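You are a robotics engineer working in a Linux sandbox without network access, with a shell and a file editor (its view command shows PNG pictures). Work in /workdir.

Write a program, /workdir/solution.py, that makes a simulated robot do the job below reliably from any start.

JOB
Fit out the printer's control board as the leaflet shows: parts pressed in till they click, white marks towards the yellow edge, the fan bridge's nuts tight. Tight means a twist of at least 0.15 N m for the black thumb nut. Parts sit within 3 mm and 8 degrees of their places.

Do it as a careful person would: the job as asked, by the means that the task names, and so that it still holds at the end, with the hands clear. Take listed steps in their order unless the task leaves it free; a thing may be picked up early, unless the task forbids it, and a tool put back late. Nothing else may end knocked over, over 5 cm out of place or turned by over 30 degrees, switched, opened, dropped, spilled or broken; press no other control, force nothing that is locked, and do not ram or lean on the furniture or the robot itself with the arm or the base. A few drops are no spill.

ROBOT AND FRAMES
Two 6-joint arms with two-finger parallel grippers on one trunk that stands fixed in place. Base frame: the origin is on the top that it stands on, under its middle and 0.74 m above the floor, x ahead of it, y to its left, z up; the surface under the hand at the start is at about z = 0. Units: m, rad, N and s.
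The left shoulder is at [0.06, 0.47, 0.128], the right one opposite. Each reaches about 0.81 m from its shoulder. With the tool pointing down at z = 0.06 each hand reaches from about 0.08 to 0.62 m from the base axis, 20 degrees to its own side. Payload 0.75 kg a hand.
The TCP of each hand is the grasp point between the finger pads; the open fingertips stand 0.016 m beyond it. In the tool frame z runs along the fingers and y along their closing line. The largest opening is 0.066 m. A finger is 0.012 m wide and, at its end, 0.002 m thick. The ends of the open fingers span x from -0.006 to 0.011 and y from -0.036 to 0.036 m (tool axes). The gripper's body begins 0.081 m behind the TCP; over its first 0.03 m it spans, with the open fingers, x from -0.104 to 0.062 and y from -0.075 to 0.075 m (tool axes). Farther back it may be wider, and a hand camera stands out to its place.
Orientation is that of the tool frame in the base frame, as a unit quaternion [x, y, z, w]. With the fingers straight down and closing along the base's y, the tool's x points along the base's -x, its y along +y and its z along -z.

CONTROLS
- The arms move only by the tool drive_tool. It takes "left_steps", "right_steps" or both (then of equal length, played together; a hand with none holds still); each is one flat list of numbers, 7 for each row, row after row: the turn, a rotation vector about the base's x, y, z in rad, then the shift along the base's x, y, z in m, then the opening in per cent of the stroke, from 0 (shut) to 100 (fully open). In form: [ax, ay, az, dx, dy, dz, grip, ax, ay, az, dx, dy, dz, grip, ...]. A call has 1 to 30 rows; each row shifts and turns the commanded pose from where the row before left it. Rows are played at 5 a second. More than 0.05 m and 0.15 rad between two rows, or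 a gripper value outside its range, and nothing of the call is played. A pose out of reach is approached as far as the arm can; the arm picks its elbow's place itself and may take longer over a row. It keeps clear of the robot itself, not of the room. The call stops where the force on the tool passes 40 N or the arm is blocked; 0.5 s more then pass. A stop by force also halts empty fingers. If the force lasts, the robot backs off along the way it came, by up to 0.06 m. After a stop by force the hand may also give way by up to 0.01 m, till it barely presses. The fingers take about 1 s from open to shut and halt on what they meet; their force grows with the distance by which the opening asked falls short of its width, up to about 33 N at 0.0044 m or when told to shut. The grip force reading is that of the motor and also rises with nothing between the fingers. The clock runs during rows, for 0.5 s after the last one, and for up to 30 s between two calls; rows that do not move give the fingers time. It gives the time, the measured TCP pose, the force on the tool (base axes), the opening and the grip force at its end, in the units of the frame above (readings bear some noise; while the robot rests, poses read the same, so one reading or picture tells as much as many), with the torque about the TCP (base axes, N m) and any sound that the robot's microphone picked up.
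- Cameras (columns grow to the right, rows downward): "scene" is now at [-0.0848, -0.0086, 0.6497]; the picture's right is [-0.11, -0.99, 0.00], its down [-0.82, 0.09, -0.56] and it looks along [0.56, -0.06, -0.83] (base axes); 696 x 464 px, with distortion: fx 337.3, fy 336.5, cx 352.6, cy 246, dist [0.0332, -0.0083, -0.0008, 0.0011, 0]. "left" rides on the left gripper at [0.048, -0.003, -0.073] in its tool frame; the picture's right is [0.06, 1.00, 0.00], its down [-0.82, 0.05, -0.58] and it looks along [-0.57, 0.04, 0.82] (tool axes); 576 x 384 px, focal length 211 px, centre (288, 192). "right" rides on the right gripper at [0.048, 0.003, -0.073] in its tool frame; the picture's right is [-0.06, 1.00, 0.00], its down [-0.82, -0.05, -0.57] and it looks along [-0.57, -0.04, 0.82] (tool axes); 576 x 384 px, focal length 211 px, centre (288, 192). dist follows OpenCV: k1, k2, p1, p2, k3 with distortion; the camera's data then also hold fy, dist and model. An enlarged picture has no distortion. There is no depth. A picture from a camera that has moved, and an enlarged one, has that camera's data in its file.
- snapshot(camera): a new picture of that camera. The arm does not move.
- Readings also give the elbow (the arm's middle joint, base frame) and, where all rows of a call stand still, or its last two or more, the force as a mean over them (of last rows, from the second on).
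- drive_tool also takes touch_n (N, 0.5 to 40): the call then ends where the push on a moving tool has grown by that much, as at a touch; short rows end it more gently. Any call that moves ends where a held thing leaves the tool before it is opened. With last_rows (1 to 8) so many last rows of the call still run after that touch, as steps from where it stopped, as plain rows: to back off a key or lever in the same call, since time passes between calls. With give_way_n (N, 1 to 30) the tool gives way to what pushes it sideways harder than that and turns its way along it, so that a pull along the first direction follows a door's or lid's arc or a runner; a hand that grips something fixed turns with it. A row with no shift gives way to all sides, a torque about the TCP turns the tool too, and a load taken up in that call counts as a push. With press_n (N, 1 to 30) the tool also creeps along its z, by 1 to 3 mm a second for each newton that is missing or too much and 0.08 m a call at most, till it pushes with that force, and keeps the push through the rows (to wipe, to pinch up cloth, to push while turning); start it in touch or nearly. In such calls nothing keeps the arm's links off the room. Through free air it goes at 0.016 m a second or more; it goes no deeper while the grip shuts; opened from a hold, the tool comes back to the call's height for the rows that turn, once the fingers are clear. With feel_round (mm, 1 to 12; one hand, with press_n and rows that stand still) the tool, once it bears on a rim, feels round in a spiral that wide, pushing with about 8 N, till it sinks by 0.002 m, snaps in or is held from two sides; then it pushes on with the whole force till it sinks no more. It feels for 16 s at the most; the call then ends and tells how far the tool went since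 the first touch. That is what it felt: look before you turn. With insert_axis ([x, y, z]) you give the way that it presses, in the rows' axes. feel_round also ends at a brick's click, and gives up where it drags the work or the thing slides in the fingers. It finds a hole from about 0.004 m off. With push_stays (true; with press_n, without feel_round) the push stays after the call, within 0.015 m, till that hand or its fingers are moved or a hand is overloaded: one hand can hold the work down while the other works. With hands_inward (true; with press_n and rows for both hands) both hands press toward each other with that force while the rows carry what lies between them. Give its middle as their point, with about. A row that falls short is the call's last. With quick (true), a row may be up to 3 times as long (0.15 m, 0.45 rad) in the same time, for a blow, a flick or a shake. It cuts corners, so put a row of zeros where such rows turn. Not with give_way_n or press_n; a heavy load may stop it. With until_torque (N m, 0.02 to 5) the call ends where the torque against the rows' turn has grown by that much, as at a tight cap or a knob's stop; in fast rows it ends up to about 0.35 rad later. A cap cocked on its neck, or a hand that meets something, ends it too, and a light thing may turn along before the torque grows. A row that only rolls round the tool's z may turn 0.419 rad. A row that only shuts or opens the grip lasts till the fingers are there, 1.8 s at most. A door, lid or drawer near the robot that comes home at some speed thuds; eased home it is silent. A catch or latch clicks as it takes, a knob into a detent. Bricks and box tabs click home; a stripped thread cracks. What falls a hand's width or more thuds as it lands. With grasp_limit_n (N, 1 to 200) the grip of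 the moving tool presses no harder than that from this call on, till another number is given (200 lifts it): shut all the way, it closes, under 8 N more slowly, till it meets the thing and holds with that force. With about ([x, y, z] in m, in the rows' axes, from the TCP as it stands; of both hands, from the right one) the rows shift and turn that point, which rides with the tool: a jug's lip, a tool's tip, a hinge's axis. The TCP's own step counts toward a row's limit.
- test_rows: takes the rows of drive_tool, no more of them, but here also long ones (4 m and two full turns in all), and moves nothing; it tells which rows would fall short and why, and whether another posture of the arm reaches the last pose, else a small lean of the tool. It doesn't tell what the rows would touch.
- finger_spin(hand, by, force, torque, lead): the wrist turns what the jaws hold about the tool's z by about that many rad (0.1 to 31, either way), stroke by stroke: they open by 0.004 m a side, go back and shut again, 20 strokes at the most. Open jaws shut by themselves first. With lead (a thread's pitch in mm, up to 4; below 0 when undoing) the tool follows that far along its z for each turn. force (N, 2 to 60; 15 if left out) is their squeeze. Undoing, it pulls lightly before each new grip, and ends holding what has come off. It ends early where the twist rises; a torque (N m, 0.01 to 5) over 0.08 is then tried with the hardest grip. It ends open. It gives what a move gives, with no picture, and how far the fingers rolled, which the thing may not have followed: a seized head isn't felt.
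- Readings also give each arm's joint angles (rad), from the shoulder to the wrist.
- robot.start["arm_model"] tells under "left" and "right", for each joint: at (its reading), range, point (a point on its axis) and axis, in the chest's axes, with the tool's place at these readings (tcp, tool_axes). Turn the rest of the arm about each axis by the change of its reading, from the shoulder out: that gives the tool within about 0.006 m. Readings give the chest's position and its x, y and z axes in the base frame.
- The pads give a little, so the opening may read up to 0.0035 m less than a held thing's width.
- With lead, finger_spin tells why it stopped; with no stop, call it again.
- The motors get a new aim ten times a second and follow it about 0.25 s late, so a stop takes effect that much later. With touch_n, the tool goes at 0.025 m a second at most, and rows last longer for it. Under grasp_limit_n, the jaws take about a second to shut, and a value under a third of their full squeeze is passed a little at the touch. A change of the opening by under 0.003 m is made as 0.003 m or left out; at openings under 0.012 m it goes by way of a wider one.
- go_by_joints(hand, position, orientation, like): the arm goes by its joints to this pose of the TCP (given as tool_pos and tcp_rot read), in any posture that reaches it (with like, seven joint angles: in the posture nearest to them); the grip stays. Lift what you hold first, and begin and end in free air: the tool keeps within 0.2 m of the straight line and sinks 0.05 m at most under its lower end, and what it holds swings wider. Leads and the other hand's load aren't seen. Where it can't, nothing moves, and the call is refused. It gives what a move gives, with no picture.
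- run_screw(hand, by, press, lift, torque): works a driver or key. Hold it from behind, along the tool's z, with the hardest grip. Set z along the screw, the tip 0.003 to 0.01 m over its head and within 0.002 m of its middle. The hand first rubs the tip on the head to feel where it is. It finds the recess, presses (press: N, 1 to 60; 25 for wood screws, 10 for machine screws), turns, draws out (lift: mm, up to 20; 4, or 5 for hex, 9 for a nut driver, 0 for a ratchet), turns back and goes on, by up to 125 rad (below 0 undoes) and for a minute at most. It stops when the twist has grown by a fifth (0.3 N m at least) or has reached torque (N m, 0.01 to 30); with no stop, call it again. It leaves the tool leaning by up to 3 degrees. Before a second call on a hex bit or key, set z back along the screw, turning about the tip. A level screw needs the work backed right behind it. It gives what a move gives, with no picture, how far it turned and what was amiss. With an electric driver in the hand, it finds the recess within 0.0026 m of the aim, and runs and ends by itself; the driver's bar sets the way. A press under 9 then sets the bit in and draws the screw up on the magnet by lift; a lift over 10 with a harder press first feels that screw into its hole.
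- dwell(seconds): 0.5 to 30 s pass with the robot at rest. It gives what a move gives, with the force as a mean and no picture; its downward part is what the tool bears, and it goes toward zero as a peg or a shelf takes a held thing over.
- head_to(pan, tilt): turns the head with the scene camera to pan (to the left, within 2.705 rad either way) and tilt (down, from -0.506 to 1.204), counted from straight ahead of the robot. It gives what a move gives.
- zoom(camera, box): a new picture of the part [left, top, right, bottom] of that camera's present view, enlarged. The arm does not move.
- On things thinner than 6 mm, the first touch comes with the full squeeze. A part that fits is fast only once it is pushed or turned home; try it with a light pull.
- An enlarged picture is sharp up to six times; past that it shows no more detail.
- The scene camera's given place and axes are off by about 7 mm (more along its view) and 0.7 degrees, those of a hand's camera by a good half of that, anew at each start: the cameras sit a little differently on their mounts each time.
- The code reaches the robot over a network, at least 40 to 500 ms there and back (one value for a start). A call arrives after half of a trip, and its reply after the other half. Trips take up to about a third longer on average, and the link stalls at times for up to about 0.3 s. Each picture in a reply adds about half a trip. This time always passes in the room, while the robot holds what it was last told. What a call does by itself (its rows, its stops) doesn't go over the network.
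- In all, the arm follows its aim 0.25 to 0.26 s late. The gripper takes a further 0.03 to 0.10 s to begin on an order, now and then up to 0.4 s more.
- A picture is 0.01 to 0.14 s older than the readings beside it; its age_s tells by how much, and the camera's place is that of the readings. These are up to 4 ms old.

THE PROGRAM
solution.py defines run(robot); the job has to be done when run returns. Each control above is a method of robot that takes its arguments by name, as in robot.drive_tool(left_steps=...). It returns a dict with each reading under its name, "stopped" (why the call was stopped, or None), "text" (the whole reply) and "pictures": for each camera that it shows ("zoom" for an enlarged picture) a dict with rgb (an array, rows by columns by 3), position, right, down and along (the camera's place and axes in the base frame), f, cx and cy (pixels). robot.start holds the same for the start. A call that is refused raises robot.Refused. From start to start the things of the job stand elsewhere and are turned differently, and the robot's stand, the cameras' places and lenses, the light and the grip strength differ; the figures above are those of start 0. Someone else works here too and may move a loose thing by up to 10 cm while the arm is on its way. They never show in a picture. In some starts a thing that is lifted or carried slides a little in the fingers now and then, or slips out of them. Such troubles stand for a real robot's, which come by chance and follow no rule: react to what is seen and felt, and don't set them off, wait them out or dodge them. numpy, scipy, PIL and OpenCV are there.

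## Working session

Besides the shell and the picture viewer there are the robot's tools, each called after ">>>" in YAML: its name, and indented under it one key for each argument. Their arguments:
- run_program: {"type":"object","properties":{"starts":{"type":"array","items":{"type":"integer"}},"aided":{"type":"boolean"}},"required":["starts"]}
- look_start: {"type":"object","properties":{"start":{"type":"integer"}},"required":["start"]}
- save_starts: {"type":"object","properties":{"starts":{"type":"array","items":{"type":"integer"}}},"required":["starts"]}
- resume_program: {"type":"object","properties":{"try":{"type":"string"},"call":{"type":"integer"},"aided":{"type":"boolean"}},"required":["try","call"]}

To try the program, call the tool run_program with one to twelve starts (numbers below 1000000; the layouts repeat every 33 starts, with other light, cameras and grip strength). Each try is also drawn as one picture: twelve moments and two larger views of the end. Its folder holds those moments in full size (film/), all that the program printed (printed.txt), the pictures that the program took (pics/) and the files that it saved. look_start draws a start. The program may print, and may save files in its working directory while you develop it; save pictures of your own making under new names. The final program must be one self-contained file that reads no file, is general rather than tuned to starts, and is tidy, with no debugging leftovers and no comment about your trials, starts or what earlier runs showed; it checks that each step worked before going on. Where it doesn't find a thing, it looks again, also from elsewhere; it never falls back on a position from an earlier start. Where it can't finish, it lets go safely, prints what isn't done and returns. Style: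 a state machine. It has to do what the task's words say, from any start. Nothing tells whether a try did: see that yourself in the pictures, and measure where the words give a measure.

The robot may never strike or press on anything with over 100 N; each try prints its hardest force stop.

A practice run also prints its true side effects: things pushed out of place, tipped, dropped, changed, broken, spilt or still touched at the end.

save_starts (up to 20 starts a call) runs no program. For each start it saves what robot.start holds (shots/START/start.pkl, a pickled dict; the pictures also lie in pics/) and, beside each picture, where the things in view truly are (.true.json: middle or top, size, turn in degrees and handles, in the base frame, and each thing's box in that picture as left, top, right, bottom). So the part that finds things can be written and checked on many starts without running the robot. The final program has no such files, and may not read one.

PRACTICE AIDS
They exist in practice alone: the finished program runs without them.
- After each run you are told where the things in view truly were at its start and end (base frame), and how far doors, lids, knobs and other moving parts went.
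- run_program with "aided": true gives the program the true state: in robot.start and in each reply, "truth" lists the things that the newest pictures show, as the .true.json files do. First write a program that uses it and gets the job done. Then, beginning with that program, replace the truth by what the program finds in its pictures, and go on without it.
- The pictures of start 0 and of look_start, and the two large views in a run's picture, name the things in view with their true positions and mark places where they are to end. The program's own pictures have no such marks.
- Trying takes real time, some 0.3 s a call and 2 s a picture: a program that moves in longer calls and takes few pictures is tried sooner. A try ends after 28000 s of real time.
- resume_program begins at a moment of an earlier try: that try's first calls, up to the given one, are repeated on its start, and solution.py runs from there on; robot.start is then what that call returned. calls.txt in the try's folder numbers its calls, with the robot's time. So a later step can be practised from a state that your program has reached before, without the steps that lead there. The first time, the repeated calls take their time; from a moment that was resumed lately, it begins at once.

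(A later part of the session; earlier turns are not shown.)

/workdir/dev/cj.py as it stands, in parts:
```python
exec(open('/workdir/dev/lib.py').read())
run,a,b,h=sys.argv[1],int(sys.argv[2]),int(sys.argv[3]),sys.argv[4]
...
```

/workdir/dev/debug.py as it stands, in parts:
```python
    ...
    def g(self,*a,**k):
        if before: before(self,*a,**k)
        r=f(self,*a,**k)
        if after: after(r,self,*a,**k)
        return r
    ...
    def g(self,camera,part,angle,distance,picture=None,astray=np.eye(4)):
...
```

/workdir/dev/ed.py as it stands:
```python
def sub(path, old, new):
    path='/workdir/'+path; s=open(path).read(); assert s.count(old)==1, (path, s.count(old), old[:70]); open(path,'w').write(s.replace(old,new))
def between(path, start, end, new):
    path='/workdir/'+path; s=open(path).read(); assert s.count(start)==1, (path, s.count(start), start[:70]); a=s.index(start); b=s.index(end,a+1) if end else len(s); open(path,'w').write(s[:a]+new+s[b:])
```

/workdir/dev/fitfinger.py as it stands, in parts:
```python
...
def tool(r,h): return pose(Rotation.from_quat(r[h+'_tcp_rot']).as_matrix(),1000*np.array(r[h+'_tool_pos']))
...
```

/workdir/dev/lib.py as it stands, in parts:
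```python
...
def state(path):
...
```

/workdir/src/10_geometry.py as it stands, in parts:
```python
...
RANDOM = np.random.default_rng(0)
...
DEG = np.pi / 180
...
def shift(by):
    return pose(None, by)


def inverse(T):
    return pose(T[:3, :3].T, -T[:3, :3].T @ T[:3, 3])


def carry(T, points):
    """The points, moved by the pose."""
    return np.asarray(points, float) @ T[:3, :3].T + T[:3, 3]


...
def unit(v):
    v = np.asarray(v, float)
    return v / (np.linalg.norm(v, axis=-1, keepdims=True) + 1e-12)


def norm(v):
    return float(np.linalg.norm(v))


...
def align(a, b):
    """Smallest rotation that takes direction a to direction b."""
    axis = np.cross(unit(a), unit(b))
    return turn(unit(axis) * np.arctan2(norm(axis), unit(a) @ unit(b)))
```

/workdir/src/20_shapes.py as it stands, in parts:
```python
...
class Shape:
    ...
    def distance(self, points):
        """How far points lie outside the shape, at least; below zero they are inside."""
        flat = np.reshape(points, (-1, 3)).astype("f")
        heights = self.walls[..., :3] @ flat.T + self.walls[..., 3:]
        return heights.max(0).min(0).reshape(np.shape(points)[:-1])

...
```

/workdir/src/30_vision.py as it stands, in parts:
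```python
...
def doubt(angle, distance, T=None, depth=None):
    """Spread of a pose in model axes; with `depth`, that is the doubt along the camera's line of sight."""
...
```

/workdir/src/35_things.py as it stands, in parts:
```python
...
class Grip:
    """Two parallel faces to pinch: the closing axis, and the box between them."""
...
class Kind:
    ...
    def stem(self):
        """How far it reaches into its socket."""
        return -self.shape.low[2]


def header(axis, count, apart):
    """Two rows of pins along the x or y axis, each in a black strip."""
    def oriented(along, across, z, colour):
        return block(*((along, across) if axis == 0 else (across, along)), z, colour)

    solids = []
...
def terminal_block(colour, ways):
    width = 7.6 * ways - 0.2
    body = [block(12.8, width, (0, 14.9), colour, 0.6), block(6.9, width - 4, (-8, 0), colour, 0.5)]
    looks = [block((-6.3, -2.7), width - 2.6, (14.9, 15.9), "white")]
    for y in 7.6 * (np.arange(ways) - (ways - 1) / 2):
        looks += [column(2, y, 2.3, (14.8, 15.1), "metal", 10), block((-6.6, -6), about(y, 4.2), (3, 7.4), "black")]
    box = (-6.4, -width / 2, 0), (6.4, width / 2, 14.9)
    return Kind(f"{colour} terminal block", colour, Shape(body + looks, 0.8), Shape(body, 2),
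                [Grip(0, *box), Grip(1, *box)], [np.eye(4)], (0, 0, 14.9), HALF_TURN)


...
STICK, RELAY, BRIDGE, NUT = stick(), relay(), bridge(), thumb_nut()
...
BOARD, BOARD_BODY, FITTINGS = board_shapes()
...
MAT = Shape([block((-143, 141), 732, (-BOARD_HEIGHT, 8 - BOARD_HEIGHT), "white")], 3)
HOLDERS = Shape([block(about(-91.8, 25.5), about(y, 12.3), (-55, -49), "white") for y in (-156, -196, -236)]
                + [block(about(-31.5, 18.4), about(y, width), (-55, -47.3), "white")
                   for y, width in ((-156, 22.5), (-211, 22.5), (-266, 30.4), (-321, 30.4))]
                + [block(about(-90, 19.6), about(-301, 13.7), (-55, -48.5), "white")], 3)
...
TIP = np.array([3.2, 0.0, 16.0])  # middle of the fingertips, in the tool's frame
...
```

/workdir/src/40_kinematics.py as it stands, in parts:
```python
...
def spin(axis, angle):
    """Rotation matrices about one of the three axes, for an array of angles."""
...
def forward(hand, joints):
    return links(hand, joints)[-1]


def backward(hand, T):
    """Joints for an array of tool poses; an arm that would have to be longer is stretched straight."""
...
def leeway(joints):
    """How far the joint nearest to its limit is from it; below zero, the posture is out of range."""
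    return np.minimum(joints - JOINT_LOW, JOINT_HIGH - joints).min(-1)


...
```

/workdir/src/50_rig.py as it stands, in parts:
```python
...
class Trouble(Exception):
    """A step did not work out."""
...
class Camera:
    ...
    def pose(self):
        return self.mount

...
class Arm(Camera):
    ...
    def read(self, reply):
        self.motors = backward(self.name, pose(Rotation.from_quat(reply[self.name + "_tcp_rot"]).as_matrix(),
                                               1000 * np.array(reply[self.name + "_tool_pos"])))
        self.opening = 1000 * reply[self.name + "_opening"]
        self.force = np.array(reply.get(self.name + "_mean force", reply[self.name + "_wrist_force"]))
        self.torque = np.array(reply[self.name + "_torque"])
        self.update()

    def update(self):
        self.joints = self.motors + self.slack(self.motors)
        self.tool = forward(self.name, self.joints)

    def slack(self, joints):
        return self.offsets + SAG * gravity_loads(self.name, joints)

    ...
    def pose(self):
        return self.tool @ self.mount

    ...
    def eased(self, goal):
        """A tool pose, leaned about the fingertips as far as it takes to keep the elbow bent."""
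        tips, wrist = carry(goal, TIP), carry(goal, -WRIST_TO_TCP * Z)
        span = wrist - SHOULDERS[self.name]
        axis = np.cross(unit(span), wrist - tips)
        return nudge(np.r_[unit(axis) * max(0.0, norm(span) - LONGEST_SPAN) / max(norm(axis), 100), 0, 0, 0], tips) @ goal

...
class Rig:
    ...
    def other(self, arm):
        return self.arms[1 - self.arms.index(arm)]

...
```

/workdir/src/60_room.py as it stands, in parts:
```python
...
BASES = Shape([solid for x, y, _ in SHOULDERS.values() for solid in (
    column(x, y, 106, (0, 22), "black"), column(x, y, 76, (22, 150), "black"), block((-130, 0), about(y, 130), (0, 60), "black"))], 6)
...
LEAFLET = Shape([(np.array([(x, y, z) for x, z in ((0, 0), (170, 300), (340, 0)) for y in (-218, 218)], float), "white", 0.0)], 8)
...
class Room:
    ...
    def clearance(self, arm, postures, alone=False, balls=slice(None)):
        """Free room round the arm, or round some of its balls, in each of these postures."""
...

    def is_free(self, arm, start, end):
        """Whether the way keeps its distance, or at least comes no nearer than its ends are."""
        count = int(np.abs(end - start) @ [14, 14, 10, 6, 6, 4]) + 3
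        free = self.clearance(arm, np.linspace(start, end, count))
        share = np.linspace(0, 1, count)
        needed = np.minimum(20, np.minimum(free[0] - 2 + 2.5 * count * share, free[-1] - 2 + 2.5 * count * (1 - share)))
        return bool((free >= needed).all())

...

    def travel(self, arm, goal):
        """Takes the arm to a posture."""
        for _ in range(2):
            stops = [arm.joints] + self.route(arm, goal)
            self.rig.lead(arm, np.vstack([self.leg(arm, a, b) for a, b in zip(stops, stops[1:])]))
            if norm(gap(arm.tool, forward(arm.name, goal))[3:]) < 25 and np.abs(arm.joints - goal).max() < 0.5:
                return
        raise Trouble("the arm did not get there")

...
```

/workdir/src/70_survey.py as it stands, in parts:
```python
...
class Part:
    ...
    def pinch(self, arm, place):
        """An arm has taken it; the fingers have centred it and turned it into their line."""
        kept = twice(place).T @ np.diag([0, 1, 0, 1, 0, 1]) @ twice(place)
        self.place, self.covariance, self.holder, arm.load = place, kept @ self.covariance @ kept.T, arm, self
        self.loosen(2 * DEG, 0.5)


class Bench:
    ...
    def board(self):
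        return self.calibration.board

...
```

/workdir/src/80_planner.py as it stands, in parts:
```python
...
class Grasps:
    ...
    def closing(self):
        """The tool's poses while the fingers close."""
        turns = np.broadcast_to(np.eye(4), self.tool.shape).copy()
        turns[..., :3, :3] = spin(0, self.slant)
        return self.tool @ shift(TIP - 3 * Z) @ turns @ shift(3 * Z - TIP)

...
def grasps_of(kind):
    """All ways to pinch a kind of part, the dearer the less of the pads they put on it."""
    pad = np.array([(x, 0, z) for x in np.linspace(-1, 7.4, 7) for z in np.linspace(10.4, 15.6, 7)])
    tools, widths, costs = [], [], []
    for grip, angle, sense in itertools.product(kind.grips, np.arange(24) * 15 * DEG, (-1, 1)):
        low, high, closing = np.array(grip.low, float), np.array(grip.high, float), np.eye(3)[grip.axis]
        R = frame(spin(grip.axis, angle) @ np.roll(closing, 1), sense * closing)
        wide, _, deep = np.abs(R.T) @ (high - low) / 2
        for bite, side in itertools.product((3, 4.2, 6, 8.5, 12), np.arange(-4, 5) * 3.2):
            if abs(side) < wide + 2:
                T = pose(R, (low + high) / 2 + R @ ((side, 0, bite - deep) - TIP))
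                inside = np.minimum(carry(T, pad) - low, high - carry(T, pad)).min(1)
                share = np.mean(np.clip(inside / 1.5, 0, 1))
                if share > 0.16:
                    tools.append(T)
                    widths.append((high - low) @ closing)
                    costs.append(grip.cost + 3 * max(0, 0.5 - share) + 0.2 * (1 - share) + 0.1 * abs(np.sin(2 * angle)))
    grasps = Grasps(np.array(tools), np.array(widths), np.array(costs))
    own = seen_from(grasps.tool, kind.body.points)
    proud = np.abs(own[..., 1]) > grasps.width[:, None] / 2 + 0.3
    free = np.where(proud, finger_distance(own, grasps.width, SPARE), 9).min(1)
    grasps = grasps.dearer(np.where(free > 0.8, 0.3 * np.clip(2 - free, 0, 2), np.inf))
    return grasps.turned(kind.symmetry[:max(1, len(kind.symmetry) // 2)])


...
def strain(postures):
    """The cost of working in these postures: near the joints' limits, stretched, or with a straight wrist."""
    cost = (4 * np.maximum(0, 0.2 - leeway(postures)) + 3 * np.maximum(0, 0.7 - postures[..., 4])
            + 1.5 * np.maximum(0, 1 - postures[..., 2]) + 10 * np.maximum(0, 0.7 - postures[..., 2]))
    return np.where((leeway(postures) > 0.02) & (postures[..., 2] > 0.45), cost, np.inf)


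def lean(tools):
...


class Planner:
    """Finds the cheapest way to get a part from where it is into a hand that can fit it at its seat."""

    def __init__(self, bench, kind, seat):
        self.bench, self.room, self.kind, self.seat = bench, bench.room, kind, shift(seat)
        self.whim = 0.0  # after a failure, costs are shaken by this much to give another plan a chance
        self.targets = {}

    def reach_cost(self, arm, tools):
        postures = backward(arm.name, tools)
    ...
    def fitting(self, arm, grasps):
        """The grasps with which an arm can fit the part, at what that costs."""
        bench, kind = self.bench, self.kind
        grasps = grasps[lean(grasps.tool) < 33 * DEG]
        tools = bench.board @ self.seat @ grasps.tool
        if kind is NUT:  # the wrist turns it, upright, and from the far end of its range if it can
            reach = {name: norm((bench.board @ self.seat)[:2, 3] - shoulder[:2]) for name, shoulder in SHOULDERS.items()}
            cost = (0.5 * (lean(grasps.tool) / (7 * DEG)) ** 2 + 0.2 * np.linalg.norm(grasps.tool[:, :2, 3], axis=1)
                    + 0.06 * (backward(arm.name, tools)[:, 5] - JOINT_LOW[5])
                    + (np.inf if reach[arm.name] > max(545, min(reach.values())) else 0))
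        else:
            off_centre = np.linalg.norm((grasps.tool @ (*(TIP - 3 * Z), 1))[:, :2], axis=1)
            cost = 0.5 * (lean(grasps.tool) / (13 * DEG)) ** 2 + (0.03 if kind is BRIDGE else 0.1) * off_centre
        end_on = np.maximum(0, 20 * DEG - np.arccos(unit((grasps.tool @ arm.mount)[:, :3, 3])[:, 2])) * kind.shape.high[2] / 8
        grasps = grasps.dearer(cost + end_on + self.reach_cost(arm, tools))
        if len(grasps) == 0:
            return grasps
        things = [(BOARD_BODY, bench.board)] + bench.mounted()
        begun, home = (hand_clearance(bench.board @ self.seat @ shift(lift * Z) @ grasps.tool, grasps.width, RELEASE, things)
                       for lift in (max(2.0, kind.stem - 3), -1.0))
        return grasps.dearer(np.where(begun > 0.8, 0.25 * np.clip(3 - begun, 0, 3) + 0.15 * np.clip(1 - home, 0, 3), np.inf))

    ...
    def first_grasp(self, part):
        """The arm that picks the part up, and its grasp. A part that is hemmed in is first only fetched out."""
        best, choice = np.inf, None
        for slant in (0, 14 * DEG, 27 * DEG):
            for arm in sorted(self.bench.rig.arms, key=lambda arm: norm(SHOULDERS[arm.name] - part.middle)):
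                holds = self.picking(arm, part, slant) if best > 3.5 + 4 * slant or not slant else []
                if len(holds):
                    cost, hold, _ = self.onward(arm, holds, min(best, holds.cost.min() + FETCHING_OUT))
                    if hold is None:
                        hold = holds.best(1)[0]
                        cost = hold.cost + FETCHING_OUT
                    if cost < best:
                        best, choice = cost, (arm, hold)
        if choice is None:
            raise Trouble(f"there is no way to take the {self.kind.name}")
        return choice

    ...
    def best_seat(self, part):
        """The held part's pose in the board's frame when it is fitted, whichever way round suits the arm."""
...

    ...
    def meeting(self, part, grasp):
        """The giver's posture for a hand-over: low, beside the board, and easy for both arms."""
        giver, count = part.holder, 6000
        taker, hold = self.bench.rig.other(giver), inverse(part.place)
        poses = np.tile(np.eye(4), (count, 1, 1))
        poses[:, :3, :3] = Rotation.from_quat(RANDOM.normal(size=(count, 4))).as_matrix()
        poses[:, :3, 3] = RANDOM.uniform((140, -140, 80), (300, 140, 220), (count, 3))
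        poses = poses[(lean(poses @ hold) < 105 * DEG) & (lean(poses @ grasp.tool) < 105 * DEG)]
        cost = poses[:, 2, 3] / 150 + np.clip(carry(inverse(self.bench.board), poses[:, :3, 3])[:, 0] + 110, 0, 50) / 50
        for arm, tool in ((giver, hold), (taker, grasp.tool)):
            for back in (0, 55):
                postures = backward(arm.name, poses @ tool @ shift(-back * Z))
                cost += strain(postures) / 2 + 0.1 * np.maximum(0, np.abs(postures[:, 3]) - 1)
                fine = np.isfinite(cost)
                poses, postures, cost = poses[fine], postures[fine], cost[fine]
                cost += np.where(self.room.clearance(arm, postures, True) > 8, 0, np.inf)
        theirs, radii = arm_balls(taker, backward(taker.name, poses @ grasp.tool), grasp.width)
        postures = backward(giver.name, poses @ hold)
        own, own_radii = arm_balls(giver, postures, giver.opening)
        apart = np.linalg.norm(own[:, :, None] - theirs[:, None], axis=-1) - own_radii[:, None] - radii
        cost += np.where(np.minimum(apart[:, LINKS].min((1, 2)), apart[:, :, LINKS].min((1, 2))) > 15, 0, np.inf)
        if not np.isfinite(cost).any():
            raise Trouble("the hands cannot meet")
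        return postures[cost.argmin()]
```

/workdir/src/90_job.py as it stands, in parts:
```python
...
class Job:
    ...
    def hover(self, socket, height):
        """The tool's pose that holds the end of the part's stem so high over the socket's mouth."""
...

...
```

```bash
cd /workdir; cat > /tmp/e.py <<'E'
exec(open('/workdir/dev/ed.py').read())
# --- grips from end to end, deeper bites
P='src/80_planner.py'
sub(P,'''    for grip, angle, sense in itertools.product(kind.grips, np.arange(24) * 15 * DEG, (-1, 1)):''',
'''    for grip, angle, sense in itertools.product(kind.grips + kind.makeshifts, np.arange(24) * 15 * DEG, (-1, 1)):''')
sub(P,'''itertools.product((3, 4.2, 6, 8.5, 12), np.arange(-4, 5) * 3.2):
            if abs(side) < wide + 2:''','''itertools.product((3, 4.2, 6, 8.5, 12, 18, 25), np.arange(-4, 5) * 3.2):
            if abs(side) < wide + 2 and bite < max(13, 2 * deep - 3):''')
sub(P,'''        for slant in (0, 14 * DEG, 27 * DEG):''','''        for slant in (0, 14 * DEG, 27 * DEG, 40 * DEG):''')
sub(P,'''            cost = 0.5 * (lean(grasps.tool) / (13 * DEG)) ** 2 + (0.03 if kind is BRIDGE else 0.1) * off_centre
''','''            elbow = backward(arm.name, shift((kind.stem + 10) * Z) @ tools)[:, 2]
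            cost = (0.5 * (lean(grasps.tool) / (12 * DEG)) ** 2 + (0.03 if kind is BRIDGE else 0.1) * off_centre
                    + 0.25 * np.maximum(0, tippiness(kind, grasps) - 3) + np.where(elbow > 0.56, 7 * np.maximum(0, 0.9 - elbow), np.inf))
''')
sub(P,'''class Planner:
''','''def tippiness(kind, grasps):
    """How readily a part that is pushed on its stem swings round between the fingers: lever by footing."""
    foot = kind.shape.hull[kind.shape.hull[:, 2] < 0.1 - kind.stem]
    footing = np.ptp(unit(np.cross(grasps.tool[:, :3, 1], Z)) @ foot.T, axis=1) / 2
    return ((grasps.tool @ (*TIP, 1))[:, 2] + kind.stem) / (footing + 2)


class Planner:
''')
T='src/35_things.py'
sub(T,'''        return -self.shape.low[2]
''','''        return -self.shape.low[2]

    @property
    def makeshifts(self):
        """A pinch from end to end, to fetch out a part that cannot be taken by its sides."""
        low, high = self.grips[0].low, self.grips[0].high
        return [Grip(2, (*low[:2], -self.stem), (*high[:2], self.top[2]), 2.0)] if self.top else []
''')
# --- ways
R='src/60_room.py'
between(R,'    def is_free(self','    def travel(self','''    def is_free(self, arm, start, end, room):
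        """Whether the way keeps so much room, or at least gains room as it leaves its ends."""
        count = int(np.abs(end - start) @ [14, 14, 10, 6, 6, 4]) + 3
        free = self.clearance(arm, np.linspace(start, end, count))
        gain = room / 8 * np.arange(count) - 2
        return bool((free >= np.minimum(room, np.minimum(free[0] + gain, free[-1] + gain[::-1]))).all())

    def route(self, arm, goal):
        """The postures to pass on the way to a goal, ending with it. Free ways are grown from both ends till they meet."""
        start = arm.joints
        if self.is_free(arm, start, goal, 20):
            return [goal]

        def length(*postures):
            return sum(np.linalg.norm((a - b) * [3, 3, 2.5, 1, 1, 0.7], axis=-1) for a, b in zip(postures, postures[1:]))

        raised = [backward(arm.name, shift(lift * Z - back * T[:3, 2]) @ T) for T in forward(arm.name, [start, goal])
                  for lift, back in ((50, 0), (0, 60), (110, 0), (60, 60), (170, 0))]
        seeds = [a + (b - a) * share for a, b in ((start, goal), (arm.home, goal), (arm.home, start)) for share in (0.3, 0.7)]
        trees = [[start]], [[goal]]
        for room in (20, 20, 18, 16, 14, 12, 10, 8):
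            stops = np.vstack(raised + [arm.home] + [seed + RANDOM.normal(size=(20, 6)) * [0.2, 0.25, 0.3, 0.3, 0.3, 0.3] for seed in seeds])
            stops = stops[(leeway(stops) > 0) & (stops[:, 2] > 0.45) & (self.clearance(arm, stops) > room)]
            for stop in stops[np.argsort(length(start, stops, goal))]:
                links_to = [[tree[0]] + sorted(tree[1:], key=lambda way: length(way[-1], stop))[:2] for tree in trees]
                there, back = (next((way for way in ways if self.is_free(arm, way[-1], stop, room)), None) for ways in links_to)
                if there and back:
                    return self.shortened(arm, there + [stop] + back[::-1], room)
                for tree, way in zip(trees, (there, back)):
                    tree += [way + [stop]] if way else []
            seeds = [tree[k][-1] for tree in trees for k in RANDOM.integers(len(tree), size=6 if len(tree) == min(map(len, trees)) else 2)]
        raise Trouble("there is no free way")

    def shortened(self, arm, way, room):
        """The stops of a way that cannot be left out, after its first."""
        onward = next((k for k in range(len(way) - 1, 1, -1) if self.is_free(arm, way[0], way[k], room)), 1)
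        return [way[onward]] + (self.shortened(arm, way[onward:], room) if onward < len(way) - 1 else [])

''')
sub(P,'''                cost += strain(postures) / 2 + 0.1 * np.maximum(0, np.abs(postures[:, 3]) - 1)
''','''                cost += strain(postures) / 2 + np.maximum(0, np.abs(postures[:, [0, 3]]) - (1.55, 1)) @ (1, 0.1)
''')
sub(P,'''                cost += np.where(self.room.clearance(arm, postures, True) > 8, 0, np.inf)
''','''                free = self.room.clearance(arm, postures, True)
                cost += np.where(free > 8, np.maximum(0, 35 - free) / 50, np.inf)
''')
E
python3 /tmp/e.py; cat > dev/plantest.py <<'E'
# offline: random loose poses -> plan -> all travels
exec(open('/workdir/dev/lib.py').read())
import collections
RNG=np.random.default_rng(int(sys.argv[1])); MODE=sys.argv[2]; N=int(sys.argv[3])
def put(arm,q): arm.motors=q-arm.slack(q); arm.update()
def go(b,arm,q,what):
    t=time.process_time()
    try: w=b.room.route(arm,q)
    except Trouble: print('   NO WAY',what,arm.name,arm.joints,q); w=[]
    stat['ways'].append((len(w),time.process_time()-t)); put(arm,q)
def approach(b,arm,goal,offsets,what):
    for o in offsets:
        s=backward(arm.name,shift(o)@goal)
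        if leeway(s)>0.03 and s[2]>0.42: break
    else: s=backward(arm.name,goal)
    go(b,arm,s,what); put(arm,backward(arm.name,goal))
def rest(kind,b):
    H=ConvexHull(kind.body.hull); area=[np.linalg.norm(np.cross(*(H.points[s[1:]]-H.points[s[0]]))) for s in H.simplices]
    while True:
        k=RNG.choice(len(area),p=np.array(area)/sum(area)); n=H.equations[k,:3]; m=kind.shape.middle
        if (H.equations[k,:3]@m+H.equations[k,3])>=(H.equations[:,:3]@m+H.equations[:,3]).max()-7: break
    R=spin(2,RNG.uniform(-np.pi,np.pi))@align(n,-Z)
    while True:
        xy=carry(b.board,RNG.uniform((-110,-150,0),(110,150,0)))[:2] if MODE=='wall' else RNG.uniform((120,-400),(470,400))
        T=pose(R,np.r_[xy,0])@shift(-m); C=carry(T,kind.body.hull); on=MAT.distance(carry(inverse(b.mat),(*xy,4)))<0
        T=shift((carry(b.mat,MAT.high)[2]*on-C[:,2].min())*Z)@T; C=carry(T,kind.body.points)
        d=BOARD_BODY.distance(carry(inverse(b.board),C)).min(); e=min(s.distance(carry(inverse(p),C)).min() for s,p in((HOLDERS,b.mat),(LEAFLET,b.leaflet),(BASES,np.eye(4))))
        if e>0 and (-4<d<12 if MODE=='wall' else d>15): return T
stat=collections.defaultdict(list)
for it in range(N):
    run=RNG.choice(['036_start34','036_start38','036_start40','036_start35']); k=int(RNG.choice([0,2,3,5,6,7,8,10,13,15,18,19]))
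    j=state('%s/state_%d.pkl'%(run,k)); b=j.bench; b.spots=[]; kind,seat=j.todo[0]
    for a in b.rig.arms: put(a,a.home); a.opening=a.grip=30; a.load=None
    part=Part(kind,rest(kind,b),doubt(0.01,1)**2); b.parts.append(part); pl=Planner(b,kind,seat); t=time.process_time(); tag='%s %s up %s at %s'%(run[-2:],kind.name,part.pose[2,:3].round(1),carry(inverse(b.board),part.middle)[:2].round())
    try: arm,g=pl.first_grasp(part)
    except Trouble: print('CANNOT',tag); stat['res'].append('cannot'); continue
    arm.opening=arm.grip=g.width+9; approach(b,arm,part.pose@g.closing@shift(-17*Z),[30*Z],'pick'); put(arm,backward(arm.name,shift(40*Z)@part.pose@g.closing)); arm.opening=arm.grip=g.width-1.2
    part.pinch(arm,inverse(g.tool)); steps=[arm.name[0]+'%.1f'%g.cost]
    for _ in range(5):
        c,hold,nxt=pl.onward(part.holder,pl.hold(part),8)
        if hold is None: steps.append('down'); break
        if nxt is None:
            j.part=part; j.seat=pl.best_seat(part); a=part.holder; o=b.rig.other(a); go(b,o,o.home,'park'); goal=j.hover(b.board@j.seat,7); approach(b,a,goal,[45*Z,25*Z],'bring')
            steps.append('fit %.1f lean %.0f elbow %.2f tip %.0f'%(c,lean(goal)/DEG,a.joints[2],carry(inverse(part.place),TIP)[2])); break
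        giver=part.holder; taker=b.rig.other(giver); go(b,taker,taker.home,'park')
        try: go(b,giver,pl.meeting(part,nxt),'meet')
        except Trouble: steps.append('NOMEET'); break
        goal=part.pose@nxt.closing; taker.opening=taker.grip=nxt.width+9; approach(b,taker,goal@shift(-20*Z),[-35*goal[:3,2]],'take'); put(taker,backward(taker.name,goal))
        giver.load=None; part.pinch(taker,inverse(nxt.tool)); taker.opening=taker.grip=nxt.width-1.2; giver.opening+=10; put(giver,backward(giver.name,giver.eased(giver.tool@shift(-60*Z)))); steps.append('>')
    if len(sys.argv)>4 or 'down' in steps or 'NOMEET' in steps: print(tag,' '.join(steps),'%.1fs'%(time.process_time()-t))
    stat['res'].append(' '.join(s if s in('>','down') else s[:3] if s[0]=='f' else '' for s in steps))
W=np.array(stat['ways']); print(collections.Counter(stat['res']),'stops',np.bincount(W[:,0].astype(int)),'cpu',np.percentile(W[:,1],(50,90,100)))
E
(OMP_NUM_THREADS=1 python3 dev/plantest.py 1 open 36 v > /tmp/o1 2>&1 &  OMP_NUM_THREADS=1 python3 dev/plantest.py 2 wall 60 > /tmp/o2 2>&1; wait); cat /tmp/o1 /tmp/o2 | sed 's/ terminal block/B/; s/  */ /g' | cut -c1-170
```

```text
38 relay up [ 0. -0.9 0.5] at [ 110. -199.] r0.1 > fit 0.7 lean 0 elbow 0.88 tip 12 0.4s
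35 stick up [1. 0. 0.] at [-204. 207.] l0.0 > > fit 0.0 lean 0 elbow 1.39 tip 12 0.4s
35 relay up [1. 0. 0.] at [-112. -35.] l0.0 > fit 0.0 lean 0 elbow 1.14 tip 12 0.5s
35 gold driver up [-1. 0. 0.] at [-124. 202.] l1.3 > fit 0.9 lean 15 elbow 0.93 tip 9 0.4s
34 processor up [-1. 0. 0.] at [124. 229.] l1.0 > fit 0.3 lean 0 elbow 0.91 tip -0 0.4s
38 relay up [-1. 0. 0.] at [116. -36.] l2.3 > fit 0.9 lean 15 elbow 1.11 tip 19 0.2s
38 gold driver up [ 0. -1. -0.1] at [-10. 283.] l1.3 > > fit 0.4 lean 0 elbow 0.99 tip 11 0.3s
38 blue driver up [ 0. -1. -0.1] at [-202. 62.] r1.3 > fit 0.0 lean 0 elbow 1.29 tip 8 0.4s
35 thumb nut up [0. 0. 1.] at [-35. 203.] l0.1 fit 0.0 lean 0 elbow 1.20 tip 4 0.4s
34 gold driver up [ 0. -1. 0.2] at [ 61. -198.] r0.5 > fit 3.2 lean 15 elbow 0.77 tip 8 0.3s
40 orangeB up [-1. 0. 0.] at [ 74. 298.] l2.4 > fit 0.0 lean 0 elbow 1.32 tip 6 0.3s
35 thumb nut up [0. 0. 1.] at [-213. 120.] l0.1 fit 0.0 lean 0 elbow 1.20 tip 4 0.3s
38 greenB up [-0.9 0. 0.3] at [-148. 61.] l0.2 > > fit 0.0 lean 0 elbow 1.37 tip 6 0.4s
35 orangeB up [0. 0. 1.] at [-43. 316.] l0.1 fit 1.2 lean 15 elbow 1.11 tip 6 0.1s
35 stick up [ 0. -1. 0.] at [ 25. 335.] l0.0 > > fit 0.0 lean 0 elbow 1.39 tip 12 0.2s
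35 orangeB up [-0.9 0. 0.3] at [-127. 217.] l0.1 > fit 0.0 lean 0 elbow 1.32 tip 6 0.2s
35 gold driver up [ 0. -1. 0.2] at [ 74. -266.] r1.2 fit 3.4 lean 30 elbow 1.47 tip 11 0.2s
34 wireless module up [-0.6 0. -0.8] at [-151. -33.] l1.4 > fit 0.1 lean 0 elbow 1.23 tip -0 0.4s
40 blue driver up [ 0. 1. -0.1] at [-185. 111.] r1.5 > fit 0.0 lean 0 elbow 1.02 tip 8 0.2s
35 wireless module up [-0.9 0. 0.4] at [-61. 295.] l1.2 > fit 0.3 lean 0 elbow 0.92 tip -0 0.2s
38 red fuse up [-1. 0. 0.] at [ -31. -293.] r0.2 > fit 0.3 lean 0 elbow 1.67 tip 6 0.2s
35 thumb nut up [-0.7 0.7 0. ] at [-194. -191.] r0.2 > fit 0.0 lean 0 elbow 1.21 tip 4 0.3s
35 orangeB up [0. 1. 0.2] at [ -7. 272.] l0.1 > fit 0.0 lean 0 elbow 1.28 tip 11 0.1s
40 greenB up [1. 0. 0.] at [-146. -167.] r0.2 > fit 0.0 lean 0 elbow 1.03 tip 11 0.1s
34 processor up [-0.6 0. -0.8] at [128. 269.] l1.7 > fit 0.3 lean 0 elbow 0.91 tip -0 0.2s
34 orangeB up [0.9 0. 0.3] at [108. 201.] l0.1 > fit 0.0 lean 0 elbow 1.52 tip 6 0.2s
38 relay up [0. 1. 0.] at [-147. -344.] r0.1 > fit 0.6 lean 0 elbow 0.86 tip 12 0.1s
35 relay up [0. 0.9 0.5] at [-158. 375.] l0.1 > fit 0.0 lean 0 elbow 1.09 tip 15 0.1s
38 wireless module up [-0.6 0. -0.8] at [-180. 136.] l0.7 > fit 1.1 lean 15 elbow 0.95 tip 1 0.2s
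40 gold driver up [-1. 0. -0.1] at [119. 110.] l1.3 > fit 0.2 lean 0 elbow 0.92 tip 11 0.2s
35 greenB up [ 0. -1. 0.] at [-72. 354.] l0.1 > fit 0.1 lean 0 elbow 0.92 tip 11 0.1s
35 gold driver up [0. 0. 1.] at [ -38. -385.] r0.0 fit 0.2 lean 0 elbow 0.92 tip 8 0.1s
34 stick up [ 0. -0.9 0.4] at [-139. 374.] l0.1 > > fit 0.0 lean 0 elbow 1.15 tip 12 0.2s
38 blue driver up [ 0. 1. -0.1] at [-133. 228.] l1.6 > > fit 0.4 lean 0 elbow 1.32 tip 11 0.2s
34 red fuse up [-1. 0. 0.] at [-86. 258.] r1.4 > fit 0.0 lean 0 elbow 1.27 tip 8 0.3s
38 blue driver up [1. 0. 0.2] at [ -56. -349.] r0.2 > fit 0.4 lean 0 elbow 1.32 tip 11 0.1s
Counter({' > fit': 25, ' > > fit': 6, ' fit': 5}) stops [ 0 142 59 15 3] cpu [0. 0.02 0.14]
34 thumb nut up [0. 0. 1.] at [ 84. -18.] r0.6 down 0.6s
Counter({' > fit': 28, ' > > fit': 20, ' fit': 11, ' down': 1}) stops [ 0 244 92 39 7] cpu [0. 0.04 0.29]
```

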